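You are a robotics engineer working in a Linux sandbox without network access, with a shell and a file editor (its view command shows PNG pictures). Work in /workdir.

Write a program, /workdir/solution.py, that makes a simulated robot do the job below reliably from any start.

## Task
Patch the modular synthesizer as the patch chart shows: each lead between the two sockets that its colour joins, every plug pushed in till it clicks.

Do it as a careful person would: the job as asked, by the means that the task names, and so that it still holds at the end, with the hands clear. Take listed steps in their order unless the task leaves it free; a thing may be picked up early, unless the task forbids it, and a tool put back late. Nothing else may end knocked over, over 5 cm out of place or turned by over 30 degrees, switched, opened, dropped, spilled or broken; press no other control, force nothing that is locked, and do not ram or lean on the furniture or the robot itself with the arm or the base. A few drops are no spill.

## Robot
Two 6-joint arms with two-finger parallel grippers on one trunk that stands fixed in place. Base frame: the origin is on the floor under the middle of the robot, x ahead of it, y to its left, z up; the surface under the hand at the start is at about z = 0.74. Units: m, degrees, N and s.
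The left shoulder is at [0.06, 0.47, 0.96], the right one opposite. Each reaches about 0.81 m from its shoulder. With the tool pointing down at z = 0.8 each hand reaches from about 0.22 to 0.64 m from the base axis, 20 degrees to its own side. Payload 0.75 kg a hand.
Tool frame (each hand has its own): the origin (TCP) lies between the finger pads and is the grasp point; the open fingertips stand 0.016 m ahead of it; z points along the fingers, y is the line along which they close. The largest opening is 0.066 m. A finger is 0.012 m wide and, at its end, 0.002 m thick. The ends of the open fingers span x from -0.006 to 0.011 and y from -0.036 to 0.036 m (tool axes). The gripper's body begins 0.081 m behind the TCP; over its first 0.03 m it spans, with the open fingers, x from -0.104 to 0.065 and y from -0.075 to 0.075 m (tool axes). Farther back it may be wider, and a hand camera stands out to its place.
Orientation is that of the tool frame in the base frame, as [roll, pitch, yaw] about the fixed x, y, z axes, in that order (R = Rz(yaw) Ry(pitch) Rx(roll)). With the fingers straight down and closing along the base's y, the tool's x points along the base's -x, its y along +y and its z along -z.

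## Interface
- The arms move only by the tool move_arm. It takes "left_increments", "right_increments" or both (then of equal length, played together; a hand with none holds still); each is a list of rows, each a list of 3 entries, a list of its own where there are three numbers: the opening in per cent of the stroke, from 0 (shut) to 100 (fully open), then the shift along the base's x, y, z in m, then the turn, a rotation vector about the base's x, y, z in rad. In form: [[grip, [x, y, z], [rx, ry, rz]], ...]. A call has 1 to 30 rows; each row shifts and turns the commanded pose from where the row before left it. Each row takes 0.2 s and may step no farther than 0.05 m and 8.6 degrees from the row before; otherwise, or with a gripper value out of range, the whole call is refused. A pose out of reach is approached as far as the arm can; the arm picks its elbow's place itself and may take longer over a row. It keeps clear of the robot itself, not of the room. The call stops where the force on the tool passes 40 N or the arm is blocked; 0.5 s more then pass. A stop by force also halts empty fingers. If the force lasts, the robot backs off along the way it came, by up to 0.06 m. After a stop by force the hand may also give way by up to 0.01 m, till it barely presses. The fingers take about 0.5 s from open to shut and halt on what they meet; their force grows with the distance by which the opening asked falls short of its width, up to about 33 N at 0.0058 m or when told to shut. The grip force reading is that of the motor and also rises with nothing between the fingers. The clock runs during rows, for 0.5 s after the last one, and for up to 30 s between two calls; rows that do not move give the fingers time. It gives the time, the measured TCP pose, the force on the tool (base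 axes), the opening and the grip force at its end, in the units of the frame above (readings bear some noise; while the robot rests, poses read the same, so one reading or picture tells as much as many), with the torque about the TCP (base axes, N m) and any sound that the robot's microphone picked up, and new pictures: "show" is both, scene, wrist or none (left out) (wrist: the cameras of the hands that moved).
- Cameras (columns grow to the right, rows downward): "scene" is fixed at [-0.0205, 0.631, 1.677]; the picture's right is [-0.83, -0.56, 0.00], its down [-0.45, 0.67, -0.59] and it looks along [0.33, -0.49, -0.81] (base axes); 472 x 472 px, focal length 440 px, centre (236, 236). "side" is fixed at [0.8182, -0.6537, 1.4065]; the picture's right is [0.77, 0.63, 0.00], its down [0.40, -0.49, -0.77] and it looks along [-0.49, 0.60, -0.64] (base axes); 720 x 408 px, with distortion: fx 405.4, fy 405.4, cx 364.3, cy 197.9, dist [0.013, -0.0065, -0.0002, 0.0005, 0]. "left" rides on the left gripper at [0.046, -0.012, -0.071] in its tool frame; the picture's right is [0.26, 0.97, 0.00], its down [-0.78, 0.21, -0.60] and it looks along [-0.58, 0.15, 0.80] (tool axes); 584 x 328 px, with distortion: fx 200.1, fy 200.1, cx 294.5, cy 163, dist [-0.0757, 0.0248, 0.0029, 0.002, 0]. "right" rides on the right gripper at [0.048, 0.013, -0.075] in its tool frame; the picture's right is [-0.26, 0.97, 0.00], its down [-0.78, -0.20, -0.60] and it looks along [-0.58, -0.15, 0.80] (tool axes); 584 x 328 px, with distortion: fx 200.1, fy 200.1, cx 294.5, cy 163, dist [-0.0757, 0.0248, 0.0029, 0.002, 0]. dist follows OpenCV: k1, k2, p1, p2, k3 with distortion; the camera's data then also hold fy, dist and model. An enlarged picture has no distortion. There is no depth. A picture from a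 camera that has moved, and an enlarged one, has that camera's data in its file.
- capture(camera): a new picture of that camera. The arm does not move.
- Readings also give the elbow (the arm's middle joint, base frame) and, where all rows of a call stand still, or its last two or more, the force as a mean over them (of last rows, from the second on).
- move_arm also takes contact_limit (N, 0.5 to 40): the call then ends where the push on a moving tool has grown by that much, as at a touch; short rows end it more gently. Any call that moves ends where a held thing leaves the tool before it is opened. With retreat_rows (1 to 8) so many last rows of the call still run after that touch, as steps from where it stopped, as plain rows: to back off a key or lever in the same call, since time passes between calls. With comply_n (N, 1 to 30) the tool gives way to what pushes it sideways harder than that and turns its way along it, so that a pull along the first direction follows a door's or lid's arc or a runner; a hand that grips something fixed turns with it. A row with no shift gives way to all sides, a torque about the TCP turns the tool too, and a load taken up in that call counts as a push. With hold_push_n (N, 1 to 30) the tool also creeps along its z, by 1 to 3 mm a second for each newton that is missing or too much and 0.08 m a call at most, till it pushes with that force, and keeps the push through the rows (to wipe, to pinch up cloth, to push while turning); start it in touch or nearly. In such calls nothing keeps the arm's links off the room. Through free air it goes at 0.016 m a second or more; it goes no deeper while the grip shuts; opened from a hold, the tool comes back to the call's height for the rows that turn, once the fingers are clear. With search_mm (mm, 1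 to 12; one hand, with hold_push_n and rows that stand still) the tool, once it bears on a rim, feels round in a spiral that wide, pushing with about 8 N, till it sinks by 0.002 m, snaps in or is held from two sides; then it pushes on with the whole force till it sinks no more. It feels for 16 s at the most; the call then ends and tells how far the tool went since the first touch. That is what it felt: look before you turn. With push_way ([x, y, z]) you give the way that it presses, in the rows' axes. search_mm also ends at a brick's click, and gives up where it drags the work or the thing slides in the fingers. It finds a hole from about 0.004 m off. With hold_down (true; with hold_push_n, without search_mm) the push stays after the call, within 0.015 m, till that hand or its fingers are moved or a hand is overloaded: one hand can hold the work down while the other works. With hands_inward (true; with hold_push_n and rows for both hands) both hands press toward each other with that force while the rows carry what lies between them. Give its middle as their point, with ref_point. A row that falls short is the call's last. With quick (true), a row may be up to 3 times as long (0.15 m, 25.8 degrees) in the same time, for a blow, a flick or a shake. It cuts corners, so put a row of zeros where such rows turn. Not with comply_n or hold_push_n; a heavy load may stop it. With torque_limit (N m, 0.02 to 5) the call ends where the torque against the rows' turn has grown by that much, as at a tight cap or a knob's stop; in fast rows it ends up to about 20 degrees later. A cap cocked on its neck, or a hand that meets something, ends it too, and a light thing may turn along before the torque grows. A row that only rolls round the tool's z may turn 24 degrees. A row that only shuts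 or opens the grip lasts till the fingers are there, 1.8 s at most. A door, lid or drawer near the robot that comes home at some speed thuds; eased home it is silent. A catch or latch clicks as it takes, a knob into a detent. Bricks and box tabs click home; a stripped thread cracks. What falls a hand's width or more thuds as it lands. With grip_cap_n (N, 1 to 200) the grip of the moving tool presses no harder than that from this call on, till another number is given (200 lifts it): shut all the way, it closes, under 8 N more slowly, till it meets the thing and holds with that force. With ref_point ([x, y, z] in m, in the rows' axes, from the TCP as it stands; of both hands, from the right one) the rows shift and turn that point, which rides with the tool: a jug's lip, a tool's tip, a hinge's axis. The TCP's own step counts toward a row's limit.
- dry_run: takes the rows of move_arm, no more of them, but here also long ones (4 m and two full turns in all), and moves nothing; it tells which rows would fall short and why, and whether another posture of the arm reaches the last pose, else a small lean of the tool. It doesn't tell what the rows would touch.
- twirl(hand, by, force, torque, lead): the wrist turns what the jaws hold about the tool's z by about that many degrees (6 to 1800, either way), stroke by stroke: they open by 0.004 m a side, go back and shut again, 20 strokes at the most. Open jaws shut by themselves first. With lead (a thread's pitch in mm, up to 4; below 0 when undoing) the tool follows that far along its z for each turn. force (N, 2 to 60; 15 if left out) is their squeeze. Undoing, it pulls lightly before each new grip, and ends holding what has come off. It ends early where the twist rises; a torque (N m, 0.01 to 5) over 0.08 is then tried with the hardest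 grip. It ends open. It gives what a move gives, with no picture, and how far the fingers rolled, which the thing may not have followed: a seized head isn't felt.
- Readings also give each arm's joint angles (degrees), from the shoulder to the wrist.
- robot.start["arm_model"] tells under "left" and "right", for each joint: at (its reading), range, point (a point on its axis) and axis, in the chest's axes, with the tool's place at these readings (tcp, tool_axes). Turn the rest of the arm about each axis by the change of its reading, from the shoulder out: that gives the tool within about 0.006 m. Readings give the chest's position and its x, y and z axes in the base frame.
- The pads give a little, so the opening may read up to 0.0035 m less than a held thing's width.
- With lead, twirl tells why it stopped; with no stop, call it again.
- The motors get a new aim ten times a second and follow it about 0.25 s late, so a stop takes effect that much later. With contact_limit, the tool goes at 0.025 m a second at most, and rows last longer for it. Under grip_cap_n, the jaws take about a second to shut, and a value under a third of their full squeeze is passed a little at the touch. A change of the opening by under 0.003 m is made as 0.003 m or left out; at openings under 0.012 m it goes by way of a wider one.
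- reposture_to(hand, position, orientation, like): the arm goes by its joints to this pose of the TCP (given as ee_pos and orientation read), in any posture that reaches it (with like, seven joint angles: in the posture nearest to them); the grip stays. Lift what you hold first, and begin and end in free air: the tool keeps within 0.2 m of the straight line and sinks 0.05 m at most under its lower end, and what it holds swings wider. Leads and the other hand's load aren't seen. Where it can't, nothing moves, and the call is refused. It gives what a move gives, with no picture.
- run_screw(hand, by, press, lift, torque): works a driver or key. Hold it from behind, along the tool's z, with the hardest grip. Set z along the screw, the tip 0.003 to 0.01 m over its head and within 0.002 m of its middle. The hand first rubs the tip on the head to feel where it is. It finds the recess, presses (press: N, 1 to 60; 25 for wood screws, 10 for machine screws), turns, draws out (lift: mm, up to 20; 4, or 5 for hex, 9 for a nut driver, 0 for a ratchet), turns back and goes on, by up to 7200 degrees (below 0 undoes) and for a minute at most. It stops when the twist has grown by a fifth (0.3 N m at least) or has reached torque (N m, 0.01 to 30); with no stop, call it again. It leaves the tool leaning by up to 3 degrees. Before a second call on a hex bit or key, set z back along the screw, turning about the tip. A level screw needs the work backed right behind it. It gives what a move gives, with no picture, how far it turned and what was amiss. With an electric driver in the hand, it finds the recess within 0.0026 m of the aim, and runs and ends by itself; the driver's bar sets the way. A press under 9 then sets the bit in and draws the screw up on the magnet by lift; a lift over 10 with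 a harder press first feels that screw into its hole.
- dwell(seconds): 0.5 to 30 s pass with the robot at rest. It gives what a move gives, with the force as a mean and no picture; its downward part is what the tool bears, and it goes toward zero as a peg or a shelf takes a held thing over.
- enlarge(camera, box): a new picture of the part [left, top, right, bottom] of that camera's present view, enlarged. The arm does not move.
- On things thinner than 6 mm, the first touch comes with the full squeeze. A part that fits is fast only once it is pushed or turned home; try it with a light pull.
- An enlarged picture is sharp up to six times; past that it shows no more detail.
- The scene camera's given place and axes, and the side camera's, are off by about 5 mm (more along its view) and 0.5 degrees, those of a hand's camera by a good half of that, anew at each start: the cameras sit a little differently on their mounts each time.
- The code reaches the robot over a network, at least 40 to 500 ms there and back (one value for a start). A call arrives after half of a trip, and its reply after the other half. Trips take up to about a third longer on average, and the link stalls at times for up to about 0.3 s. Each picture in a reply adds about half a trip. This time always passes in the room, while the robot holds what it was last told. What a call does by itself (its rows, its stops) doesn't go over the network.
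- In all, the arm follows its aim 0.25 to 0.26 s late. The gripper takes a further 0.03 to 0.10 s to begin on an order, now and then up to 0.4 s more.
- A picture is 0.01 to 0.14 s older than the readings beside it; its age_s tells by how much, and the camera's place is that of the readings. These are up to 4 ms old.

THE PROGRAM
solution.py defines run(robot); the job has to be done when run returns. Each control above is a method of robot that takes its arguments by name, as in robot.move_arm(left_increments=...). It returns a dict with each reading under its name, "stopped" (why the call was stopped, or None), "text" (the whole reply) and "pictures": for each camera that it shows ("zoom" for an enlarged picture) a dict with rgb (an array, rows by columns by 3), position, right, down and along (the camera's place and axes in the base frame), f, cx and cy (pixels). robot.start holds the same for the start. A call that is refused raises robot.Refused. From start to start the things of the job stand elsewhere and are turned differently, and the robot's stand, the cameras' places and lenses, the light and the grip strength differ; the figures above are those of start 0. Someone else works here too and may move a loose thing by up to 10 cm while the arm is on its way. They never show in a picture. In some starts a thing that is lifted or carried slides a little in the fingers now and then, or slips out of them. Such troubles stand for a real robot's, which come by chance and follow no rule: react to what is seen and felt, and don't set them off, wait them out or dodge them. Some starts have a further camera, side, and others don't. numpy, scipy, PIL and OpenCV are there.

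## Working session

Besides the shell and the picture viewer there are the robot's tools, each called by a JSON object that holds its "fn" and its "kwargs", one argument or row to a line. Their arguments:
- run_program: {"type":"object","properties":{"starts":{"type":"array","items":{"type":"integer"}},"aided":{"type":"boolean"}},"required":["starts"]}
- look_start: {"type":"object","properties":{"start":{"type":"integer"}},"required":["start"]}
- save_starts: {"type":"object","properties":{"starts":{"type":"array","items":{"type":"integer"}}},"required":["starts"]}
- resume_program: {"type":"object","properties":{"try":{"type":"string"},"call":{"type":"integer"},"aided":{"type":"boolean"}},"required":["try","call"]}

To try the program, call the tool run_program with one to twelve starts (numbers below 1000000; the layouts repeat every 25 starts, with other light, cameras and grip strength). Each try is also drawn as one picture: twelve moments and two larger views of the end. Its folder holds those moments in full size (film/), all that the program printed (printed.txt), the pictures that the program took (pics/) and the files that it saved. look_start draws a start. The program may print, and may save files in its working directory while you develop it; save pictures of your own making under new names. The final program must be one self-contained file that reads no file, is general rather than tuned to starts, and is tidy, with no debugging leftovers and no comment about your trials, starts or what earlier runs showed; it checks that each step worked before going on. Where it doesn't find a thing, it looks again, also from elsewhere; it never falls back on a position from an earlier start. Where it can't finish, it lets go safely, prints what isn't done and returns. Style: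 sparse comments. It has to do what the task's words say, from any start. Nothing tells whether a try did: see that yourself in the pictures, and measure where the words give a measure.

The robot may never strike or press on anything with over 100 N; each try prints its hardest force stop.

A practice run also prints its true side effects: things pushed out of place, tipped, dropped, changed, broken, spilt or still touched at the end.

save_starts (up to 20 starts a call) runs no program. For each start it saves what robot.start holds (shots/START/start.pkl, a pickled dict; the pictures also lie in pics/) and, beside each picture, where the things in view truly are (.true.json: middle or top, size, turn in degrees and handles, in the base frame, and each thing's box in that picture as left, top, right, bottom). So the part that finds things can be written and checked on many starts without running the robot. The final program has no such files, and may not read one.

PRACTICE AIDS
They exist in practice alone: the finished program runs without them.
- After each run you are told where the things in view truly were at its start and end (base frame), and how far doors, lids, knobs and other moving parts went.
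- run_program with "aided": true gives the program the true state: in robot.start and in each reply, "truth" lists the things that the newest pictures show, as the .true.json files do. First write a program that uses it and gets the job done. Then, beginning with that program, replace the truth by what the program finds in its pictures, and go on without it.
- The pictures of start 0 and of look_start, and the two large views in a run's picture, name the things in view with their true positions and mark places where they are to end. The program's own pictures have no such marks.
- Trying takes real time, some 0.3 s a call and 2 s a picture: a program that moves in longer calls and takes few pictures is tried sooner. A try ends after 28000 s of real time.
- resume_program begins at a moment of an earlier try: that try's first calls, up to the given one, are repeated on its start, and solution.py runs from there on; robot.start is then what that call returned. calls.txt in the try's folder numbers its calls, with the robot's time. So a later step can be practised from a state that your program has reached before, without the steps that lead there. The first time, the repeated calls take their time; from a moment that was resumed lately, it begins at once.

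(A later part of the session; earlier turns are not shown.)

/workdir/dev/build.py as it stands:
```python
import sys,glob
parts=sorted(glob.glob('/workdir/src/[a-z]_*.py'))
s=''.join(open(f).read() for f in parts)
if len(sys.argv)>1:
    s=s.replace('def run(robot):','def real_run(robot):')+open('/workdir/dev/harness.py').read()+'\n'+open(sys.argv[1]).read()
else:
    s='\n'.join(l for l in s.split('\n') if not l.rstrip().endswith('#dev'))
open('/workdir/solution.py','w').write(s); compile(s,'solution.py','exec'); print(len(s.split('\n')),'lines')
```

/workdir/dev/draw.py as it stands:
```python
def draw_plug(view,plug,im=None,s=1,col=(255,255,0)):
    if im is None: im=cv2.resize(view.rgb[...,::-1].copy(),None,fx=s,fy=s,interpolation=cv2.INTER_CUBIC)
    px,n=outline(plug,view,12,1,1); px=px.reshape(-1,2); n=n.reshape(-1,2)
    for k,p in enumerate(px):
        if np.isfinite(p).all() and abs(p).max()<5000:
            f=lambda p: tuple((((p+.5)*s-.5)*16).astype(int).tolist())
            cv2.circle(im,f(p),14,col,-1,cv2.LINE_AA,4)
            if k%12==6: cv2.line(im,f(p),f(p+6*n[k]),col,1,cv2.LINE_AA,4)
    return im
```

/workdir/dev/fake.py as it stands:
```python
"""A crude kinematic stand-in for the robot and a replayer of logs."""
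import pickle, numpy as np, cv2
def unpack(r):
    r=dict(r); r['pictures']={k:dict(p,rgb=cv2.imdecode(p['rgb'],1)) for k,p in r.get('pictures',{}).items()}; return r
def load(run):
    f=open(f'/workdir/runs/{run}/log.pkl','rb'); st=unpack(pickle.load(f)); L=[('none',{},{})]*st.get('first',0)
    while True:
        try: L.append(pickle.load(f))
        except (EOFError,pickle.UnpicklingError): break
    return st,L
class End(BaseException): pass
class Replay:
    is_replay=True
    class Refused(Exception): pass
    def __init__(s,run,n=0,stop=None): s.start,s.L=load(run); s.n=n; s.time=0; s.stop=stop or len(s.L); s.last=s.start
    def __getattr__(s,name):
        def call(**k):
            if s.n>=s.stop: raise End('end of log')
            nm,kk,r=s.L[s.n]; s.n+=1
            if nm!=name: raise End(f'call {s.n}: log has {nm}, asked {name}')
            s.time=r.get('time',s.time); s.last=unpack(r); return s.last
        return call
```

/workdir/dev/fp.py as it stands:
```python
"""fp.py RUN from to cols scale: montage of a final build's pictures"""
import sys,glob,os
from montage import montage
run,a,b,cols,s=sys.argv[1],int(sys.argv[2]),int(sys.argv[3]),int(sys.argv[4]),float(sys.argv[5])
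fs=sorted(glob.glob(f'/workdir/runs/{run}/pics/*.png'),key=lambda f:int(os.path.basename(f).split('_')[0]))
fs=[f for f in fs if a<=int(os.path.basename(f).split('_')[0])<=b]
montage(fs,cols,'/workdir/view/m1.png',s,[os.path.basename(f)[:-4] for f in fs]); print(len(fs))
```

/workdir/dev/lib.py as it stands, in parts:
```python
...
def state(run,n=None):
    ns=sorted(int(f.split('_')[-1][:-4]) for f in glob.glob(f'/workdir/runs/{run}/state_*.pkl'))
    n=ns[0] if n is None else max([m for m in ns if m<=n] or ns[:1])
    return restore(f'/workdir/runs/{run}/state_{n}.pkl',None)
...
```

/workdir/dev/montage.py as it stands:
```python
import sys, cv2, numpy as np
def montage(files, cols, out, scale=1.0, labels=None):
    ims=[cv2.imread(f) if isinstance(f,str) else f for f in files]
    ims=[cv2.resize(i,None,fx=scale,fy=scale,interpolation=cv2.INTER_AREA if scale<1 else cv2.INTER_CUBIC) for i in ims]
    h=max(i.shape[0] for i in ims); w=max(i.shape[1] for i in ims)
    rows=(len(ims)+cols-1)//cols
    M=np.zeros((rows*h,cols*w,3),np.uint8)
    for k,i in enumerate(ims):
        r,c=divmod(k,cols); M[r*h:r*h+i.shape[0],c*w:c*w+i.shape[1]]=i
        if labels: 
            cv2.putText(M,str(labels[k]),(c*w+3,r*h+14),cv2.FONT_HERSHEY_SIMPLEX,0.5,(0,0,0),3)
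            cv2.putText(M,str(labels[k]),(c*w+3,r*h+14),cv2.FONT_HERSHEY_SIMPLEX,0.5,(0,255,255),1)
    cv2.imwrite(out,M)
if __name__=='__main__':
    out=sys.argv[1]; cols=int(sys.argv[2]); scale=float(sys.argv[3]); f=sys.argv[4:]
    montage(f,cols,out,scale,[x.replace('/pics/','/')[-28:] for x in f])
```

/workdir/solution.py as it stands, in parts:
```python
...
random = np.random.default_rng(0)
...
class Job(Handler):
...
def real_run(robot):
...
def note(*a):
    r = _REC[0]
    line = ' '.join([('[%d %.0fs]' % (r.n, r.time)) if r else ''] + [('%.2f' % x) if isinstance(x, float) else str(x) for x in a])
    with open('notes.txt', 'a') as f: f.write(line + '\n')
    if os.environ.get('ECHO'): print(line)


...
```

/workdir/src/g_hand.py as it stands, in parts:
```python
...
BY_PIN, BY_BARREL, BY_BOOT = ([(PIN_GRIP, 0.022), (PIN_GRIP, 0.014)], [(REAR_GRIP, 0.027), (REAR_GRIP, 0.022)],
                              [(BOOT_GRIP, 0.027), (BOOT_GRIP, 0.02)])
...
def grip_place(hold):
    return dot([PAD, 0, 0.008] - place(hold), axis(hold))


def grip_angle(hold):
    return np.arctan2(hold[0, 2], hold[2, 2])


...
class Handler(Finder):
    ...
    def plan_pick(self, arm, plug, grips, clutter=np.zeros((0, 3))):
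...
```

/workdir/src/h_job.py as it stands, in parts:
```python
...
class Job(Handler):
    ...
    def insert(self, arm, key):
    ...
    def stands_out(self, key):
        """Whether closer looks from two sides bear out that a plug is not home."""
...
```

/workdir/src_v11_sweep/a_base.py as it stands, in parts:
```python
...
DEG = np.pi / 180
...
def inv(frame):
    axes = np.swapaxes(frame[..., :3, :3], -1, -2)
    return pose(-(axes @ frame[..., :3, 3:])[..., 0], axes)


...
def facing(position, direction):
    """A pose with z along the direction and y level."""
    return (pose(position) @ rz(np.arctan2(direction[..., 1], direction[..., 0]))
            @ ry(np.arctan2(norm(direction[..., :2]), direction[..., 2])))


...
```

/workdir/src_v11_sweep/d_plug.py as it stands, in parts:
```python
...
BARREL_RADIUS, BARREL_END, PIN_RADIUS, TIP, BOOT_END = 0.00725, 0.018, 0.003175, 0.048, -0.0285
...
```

```bash
cd /workdir; ls runs/033_start206 runs/033_start206/film; ls runs/033_start206/pics | head -60 | tr '\n' ' '; sed -n 1,237p src/c_panel.py | sed -n 1,150p
```

```text
runs/033_start206:
calls.txt
film
film.png
pics
printed.txt
solution.py

runs/033_start206/film:
00_0s.png
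01_51s.png
02_122s.png
03_199s.png
04_335s.png
05_528s.png
06_816s.png
07_1016s.png
08_1258s.png
09_1557s.png
10_2023s.png
11_2431s.png
000_left.json 000_left.png 000_right.json 000_right.png 000_scene.json 000_scene.png 000_side.json 000_side.png 004_scene.json 004_scene.png 005_left.json 005_left.png 006_left.json 006_left.png 008_left.json 008_left.png 009_left.json 009_left.png 011_left.json 011_left.png 012_left.json 012_left.png 014_left.json 014_left.png 015_left.json 015_left.png 020_right.json 020_right.png 021_right.json 021_right.png 023_right.json 023_right.png 024_right.json 024_right.png 026_right.json 026_right.png 027_right.json 027_right.png 029_right.json 029_right.png 031_right.json 031_right.png 032_right.json 032_right.png 035_left.json 035_left.png 038_right.json 038_right.png 042_zoom.json 042_zoom.png 1001_zoom.json 1001_zoom.png 1007_zoom.json 1007_zoom.png 1009_zoom.json 1009_zoom.png 1011_zoom.json 1011_zoom.png 1018_zoom.json 1018_zoom.png 

# ---------------------------------------------------------------- the panel

SOCKETS = {(column, row): np.array([0.023 - 0.046 * row, 0.132 - 0.066 * column, 0])
           for column in range(5) for row in range(3) if (column, row) not in ((0, 2), (3, 2))}
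RINGS = np.array(list(SOCKETS.values()))
KNOBS = np.array([[0.064, 0.132 - 0.066 * column, 0] for column in range(5)])
CASE_LOW, CASE_HIGH = np.array([-0.11, -0.178, -0.07]), np.array([0.11, 0.178, 0.001])
FEET = np.array([[x, y, -0.061] for x in (-0.085, 0.085) for y in (-0.155, 0.155)])
FACE, PANEL_HEIGHT, RING_RADIUS = np.array([0.1, 0.165]), 0.061, 0.0086


def ring_map(image, step):
    """How much each place of a rectified picture looks like a socket's white ring."""
    reach = int(0.0125 / step)
    radius = np.hypot(*np.mgrid[-reach:reach + 1, -reach:reach + 1]) * step
    ring = np.clip((0.0083 - radius) / step + 0.5, 0, 1) * np.clip((radius - 0.0035) / step + 0.5, 0, 1)
    disc = (radius < 0.0118).astype(np.float32)
    ring = blur(ring, 0.0008 / step)
    ring = (ring - (ring * disc).sum() / disc.sum()) * disc
    white = image.min(2).astype(np.float32)
    spread = cv2.filter2D(white * white, -1, disc) - cv2.filter2D(white, -1, disc) ** 2 / disc.sum()
    return cv2.filter2D(white, -1, ring / np.sqrt((ring * ring).sum())) / np.sqrt(over(spread) + 64 * disc.sum())


def find_rings(view, plane, half, step=0.001, least=0.6):
    image, grid = view.rectify(plane, half, step)
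    score = ring_map(image, step)
    peaks = (score == ndimage.maximum_filter(score, int(0.009 / step))) & (score > least)
    found = []
    for i, j in np.argwhere(peaks[1:-1, 1:-1]) + 1:
        fine = [(a - c) / min(a - 2 * b + c, -1e-6) / 2 for a, b, c in (score[i - 1:i + 2, j], score[i, j - 1:j + 2])]
        found.append(grid[i, j] + step * np.r_[fine, 0])
    return np.reshape(found, (-1, 3))


def centre_ring(view, ring, plug):
    """Moves a ring's pose onto its outline in the picture; also gives the share of the outline that was seen."""
    white, radius = blur(view.rgb.min(2), 0.7), RING_RADIUS
    turn = np.linspace(0, 2 * np.pi, 60, endpoint=False)
    way = vec(np.cos(turn), np.sin(turn), 0)
    for reach in (0.004, 0.002, 0.001):
        across = np.linspace(-reach, reach, 33)
        points = apply(ring, way[:, None] * (radius + across)[:, None])
        values = sample(white, view.project(points))
        fall = over(-np.gradient(values, axis=1))
        steepest = abs(across - across[fall.argmax(1), None]) < 0.0008
        share = over(fall - 0.4 * fall.max(1, keepdims=True)) * steepest + 1e-9
        edge = share @ across / share.sum(1)
        weight = np.clip((values[:, :16].max(1) - values[:, 17:].min(1)) / 60, 0, 1)
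        weight = weight * ~hidden(view, points[:, 16], plug)

        def misfit(x):
            return np.r_[weight * (x[2] + way[:, :2] @ x[:2] - edge), radius + x[2] - RING_RADIUS] / 0.0002

        fit = least_squares(misfit, np.zeros(3), loss='cauchy', x_scale=0.001)
        ring, radius = ring @ pose(np.r_[fit.x[:2], 0]), radius + fit.x[2]
    return ring, (weight * (abs(fit.fun[:-1]) < 1)).mean() * (abs(radius - RING_RADIUS) < 0.0006)


def match_rings(view, panel):
    """Tells which ring is which socket, however far off the guess of the panel is."""
    found = find_rings(view, panel, (0.26, 0.34))
    if len(found) < 3:
        return None
    seen, model = found[:, :2] @ [1, 1j], RINGS[:, :2] @ [1, 1j]
    i, j = np.nonzero(np.triu(abs(seen[:, None] - seen) < 0.17, 1))
    k, m = np.nonzero(abs(abs(model[:, None] - model) - 0.09) < 0.05)
    gain = ((seen[i] - seen[j])[:, None] / (model[k] - model[m])).ravel()
    shift = np.repeat(seen[i], len(k)) - gain * np.tile(model[k], len(i))
    sane = (abs(np.log(abs(gain))) < 0.22) & (abs(np.angle(gain)) < 1)
    if not sane.any():
        return None
    gain, shift = gain[sane, None], shift[sane, None]
    gaps = abs((gain * model + shift)[..., None] - seen)

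    def redness(y):
        spots = gain * (np.linspace(-0.085, 0.045, 9) + 1j * y) + shift
        return np.median(chroma(sample(view.rgb, view.project(apply(panel, vec(spots.real, spots.imag, 0))))).real, 1)

    brown = np.clip(np.maximum(redness(0.02), redness(-0.02)) - np.maximum(redness(0.066), redness(-0.066)), -0.5, 0.5)
    best = (np.exp(-(gaps.min(2) / 0.008) ** 2).sum(1) + 4 * brown - 8 * abs(shift[:, 0])).argmax()
    good = gaps[best].min(1) < 0.012
    return RINGS[good], view.project(apply(panel, found[gaps[best].argmin(1)[good]]))


def sight_panel(view, panel, least=6):
    """The camera's pose in the panel's frame with a weight for its errors, or None."""
    match = match_rings(view, panel)
    if match is None:
        return None
    rings, pixels = match
    camera = inv(panel) @ view.pose

    def misfit(x):
        return np.r_[np.nan_to_num(view.project(rings, camera @ nudge(x)) - pixels).ravel() / 0.2, x * 3]

    for tolerance in (0.007, 0.003, 0.0012, None):
        if len(rings) < (4 if tolerance else least):
            return None
        fit = least_squares(misfit, np.zeros(6), loss='soft_l1', x_scale=0.01)
        camera = camera @ nudge(fit.x)
        if tolerance:
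            panel = view.pose @ inv(camera)
            found = find_rings(view, panel, (0.08, 0.17))
            if not len(found):
                return None
            gaps = norm(RINGS[:, None] - found)
            good = gaps.min(1) < tolerance
            rings, pixels = RINGS[good], view.project(apply(panel, found[gaps.argmin(1)[good]]))
    doubt = np.linalg.inv(fit.jac.T @ fit.jac) + np.diag(np.repeat([0.0005, 0.12 * DEG], 3) ** 2)
    return camera, np.linalg.inv(np.linalg.cholesky(doubt))


def lettering(view, panel, reach=0.0):
    """The fine white print on the panel and so far around it, in steps of a millimetre and with even contrast."""
    image, grid = view.rectify(panel, FACE + reach - 1e-9, 0.001)
    white = np.log(blur(image.min(2), 0.55) + 30)
    detail = (white - blur(white, 1.25)) * (blur(view.shows(apply(panel, grid)), 2) > 0.97)
    return detail / (np.sqrt(blur(detail ** 2, 6)) + 0.03)


def match_face(view, panel, face, reach=0.13, swing=30):
    """The panel's pose at which its lettering fits a picture best, and how much better than anywhere else."""
    image = lettering(view, panel, reach)
    size = image.shape[::-1]
    turned = (cv2.warpAffine(image, cv2.getRotationMatrix2D(np.divide(size, 2), -turn, 1), size)
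              for turn in range(-swing, swing + 1))
    scores = over(np.array([cv2.matchTemplate(each, face, cv2.TM_CCORR) for each in turned])) + 1e-6
    peak = ndimage.maximum_filter(scores.max(0), 21) == scores.max()
    turn, x, y = ndimage.center_of_mass(over(scores - 0.7 * scores.max()) * peak)
    return (panel @ rz((turn - swing) * DEG) @ pose([0.001 * x - reach, 0.001 * y - reach, 0]),
            scores.max() / scores[:, ~peak].max(initial=1e-6))


def finger_edges(view, opening):
    """The fingers' outline as a list of (start, end, ray through a measured point), in the tool's frame."""
    grey, mount = view.rgb.astype(np.float32).mean(2), view.pose
    lines = [(side * (a + opening / 2 * Y), side * (b + opening / 2 * Y)) for side in np.array([[1, 1, 1], [1, -1, 1]])
             for a, b in zip(FINGER_OUTLINE, FINGER_OUTLINE[1:])]
    ends = np.repeat(lines, 10, 0)
    points = ends[:, 0] + np.tile(np.linspace(0.15, 0.85, 10), len(lines))[:, None] * (ends[:, 1] - ends[:, 0])
    way = unit(view.project(ends[:, 1]) - view.project(ends[:, 0]))
    outward = way[:, ::-1] * [1, -1] * np.sign(ends[:, 0, 1:2])
    across = np.linspace(-3.5, 3.5, 29)

    def profiles(pixels):
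        return sample(grey, pixels[..., None, :] + across[:, None] * outward[:, None])
```

```bash
cd /workdir/dev; python3 - <<'E'
from lib import *
import cv2
fs=['../runs/033_start206/film/%s'%f for f in ('02_122s.png','03_199s.png','04_335s.png','11_2431s.png')]
print([cv2.imread(f).shape for f in fs])
montage(fs,2,'/workdir/view/m1.png',1.0,None)
E
python3 fp.py 033_start206 80 104 3 0.8; cp ../view/m1.png ../view/m2.png; python3 - <<'E'
import sys; sys.path.insert(0,'/workdir/dev')
from montage import montage
fs=['../runs/033_start206/film/%s'%f for f in ('02_122s.png','03_199s.png','04_335s.png','11_2431s.png')]
montage(fs,2,'/workdir/view/m1.png',1.0,None)
E
```

```text
[(400, 640, 3), (400, 640, 3), (400, 640, 3), (400, 640, 3)]Traceback (most recent call last):
  File "/workdir/dev/fp.py", line 7, in <module>
    montage(fs,cols,'/workdir/view/m1.png',s,[os.path.basename(f)[:-4] for f in fs]); print(len(fs))
    ~~~~~~~^^^^^^^^^^^^^^^^^^^^^^^^^^^^^^^^^^^^^^^^^^^^^^^^^^^^^^^^^^^^^^^^^^^^^^^^^
  File "/workdir/dev/montage.py", line 5, in montage
    h=max(i.shape[0] for i in ims); w=max(i.shape[1] for i in ims)
ValueError: max() iterable argument is empty
```

View /workdir/view/m1.png

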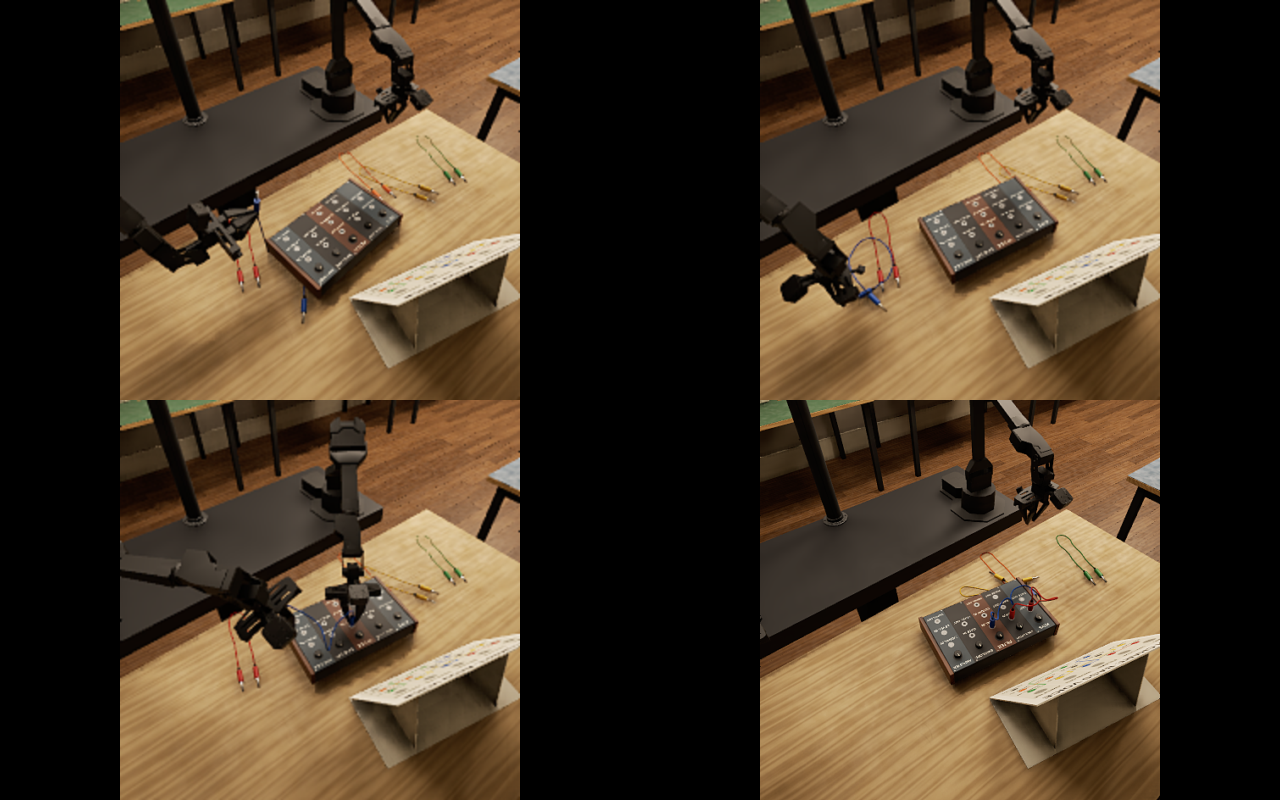

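View /workdir/view/m2.png

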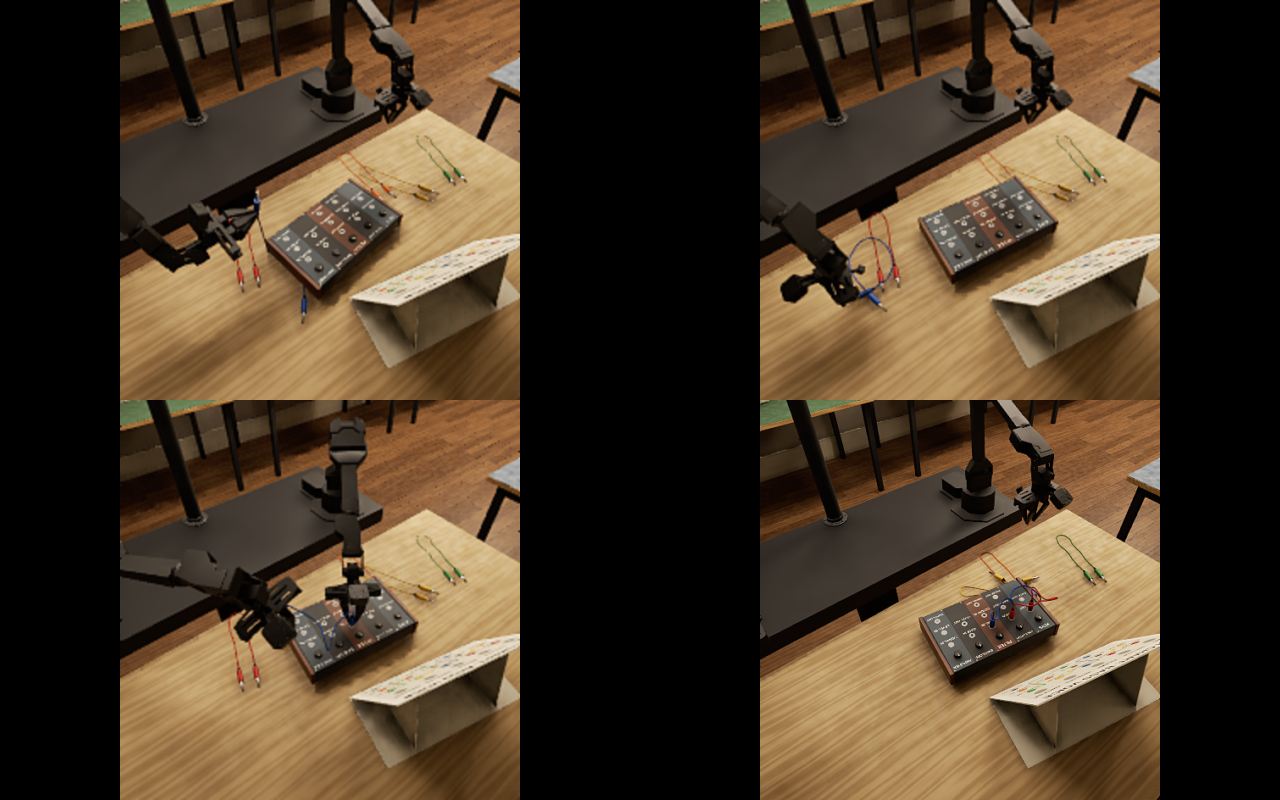

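```bash
cd /workdir; cat > dev/x17.py <<'E'
MOST_TIME = 2100
_finish = Job.finish
def _finish2(self):
    keys = sorted(self.seated)
    for key in [keys[i] for i in random.permutation(len(keys))[:2]]:
        try:
            note('CONFIRM', key, self.stands_out(key))
        except Failed as trouble:
            note('CONFIRM FAILED', key, trouble)
    _finish(self)
Job.finish = _finish2
def experiment(robot):
    real_run(robot); print('time',robot.time); note('DONE')
    p=robot.capture(camera='side' if 'side' in _CAMS else 'scene')
E
python3 dev/build.py dev/x17.py; python3 -m py_compile solution.py && echo ok; rm -rf __pycache__; awk 'length>120 && !/#dev/' src/*.py; cat dev/rp.py
```

```text
2150 lines
ok
import sys,time,importlib.util,numpy as np
from fake import *
sp=importlib.util.spec_from_file_location('sol','/workdir/solution.py'); m=importlib.util.module_from_spec(sp); sp.loader.exec_module(m)
R=Replay(sys.argv[1],stop=int(sys.argv[2]) if len(sys.argv)>2 else None); t=time.time()
R.L=[x for x in R.L if not (x[0]=='enlarge' and x[1]['camera'] in('side','scene'))]; R.stop=len(R.L)
try: m.run(R)
except End as e: print('END',e)
print(sys.argv[1],'calls',R.n,'of',len(R.L),'cpu',round(time.time()-t))
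```

```bash
cd /workdir/dev; export OMP_NUM_THREADS=1; timeout 400 python3 rp.py 032_start165 200 2>&1 | tail -4 | cut -c1-200; rm -rf ../__pycache__; git -C /workdir status 2>/dev/null | head -1; ls /workdir/dev/*.txt /workdir/dev/state_* 2>/dev/null | head
```

```text
END call 36: log has enlarge, asked move_arm
032_start165 calls 36 of 485 cpu 9
/workdir/dev/notes.txt
/workdir/dev/state_25.pkl
```

```bash
cd /workdir/dev; export OMP_NUM_THREADS=1; rm -f notes.txt state_25.pkl; cat > pk1.py <<'E'
from lib import *
J=state('032_start150',30); J.colour='blue'
os.environ['ECHO']=''
for x,y,h in ((0.5,-0.35,0),(0.35,-0.3,90),(0.62,-0.45,180),(0.3,-0.05,-90),(0.55,-0.25,-45),(0.45,-0.55,135),(0.28,-0.35,180),(0.66,-0.3,0)):
    plug=facing(np.array([x,y,J.table+BARREL_RADIUS]),np.array([np.cos(h*DEG),np.sin(h*DEG),0]))
    v,tool,op=J.plan_pick(J.right,plug,BY_PIN+BY_BARREL); hold=inv(tool)@plug
    print(x,y,h,round(v,2),round(grip_angle(hold)/DEG),round(grip_place(hold)*1000),op)
E
python3 pk1.py; sed -n 30,45p ../runs/032_start165/calls.txt | cut -c1-80
```

```text
0.5 -0.35 0 0.18 -86 34 0.022
0.35 -0.3 90 0.2 -92 34 0.022
0.62 -0.45 180 0.64 -105 36 0.022
0.3 -0.05 -90 11.11 -91 32 0.014
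0.55 -0.25 -45 0.2 -89 34 0.022
0.45 -0.55 135 0.31 -89 33 0.022
0.28 -0.35 180 0.4 -82 32 0.022
0.66 -0.3 0 1.69 -78 -10 0.027
30 102.4 s move_arm
31 102.5 s enlarge
32 104.7 s move_arm
33 106.1 s move_arm
34 107.3 s move_arm
35 109.2 s move_arm
36 109.3 s enlarge
37 116.6 s move_arm
38 119.0 s move_arm
39 119.1 s enlarge
40 119.3 s enlarge
41 121.7 s move_arm
42 126.3 s move_arm
43 126.5 s enlarge
44 134.4 s move_arm
45 135.4 s move_arm
```

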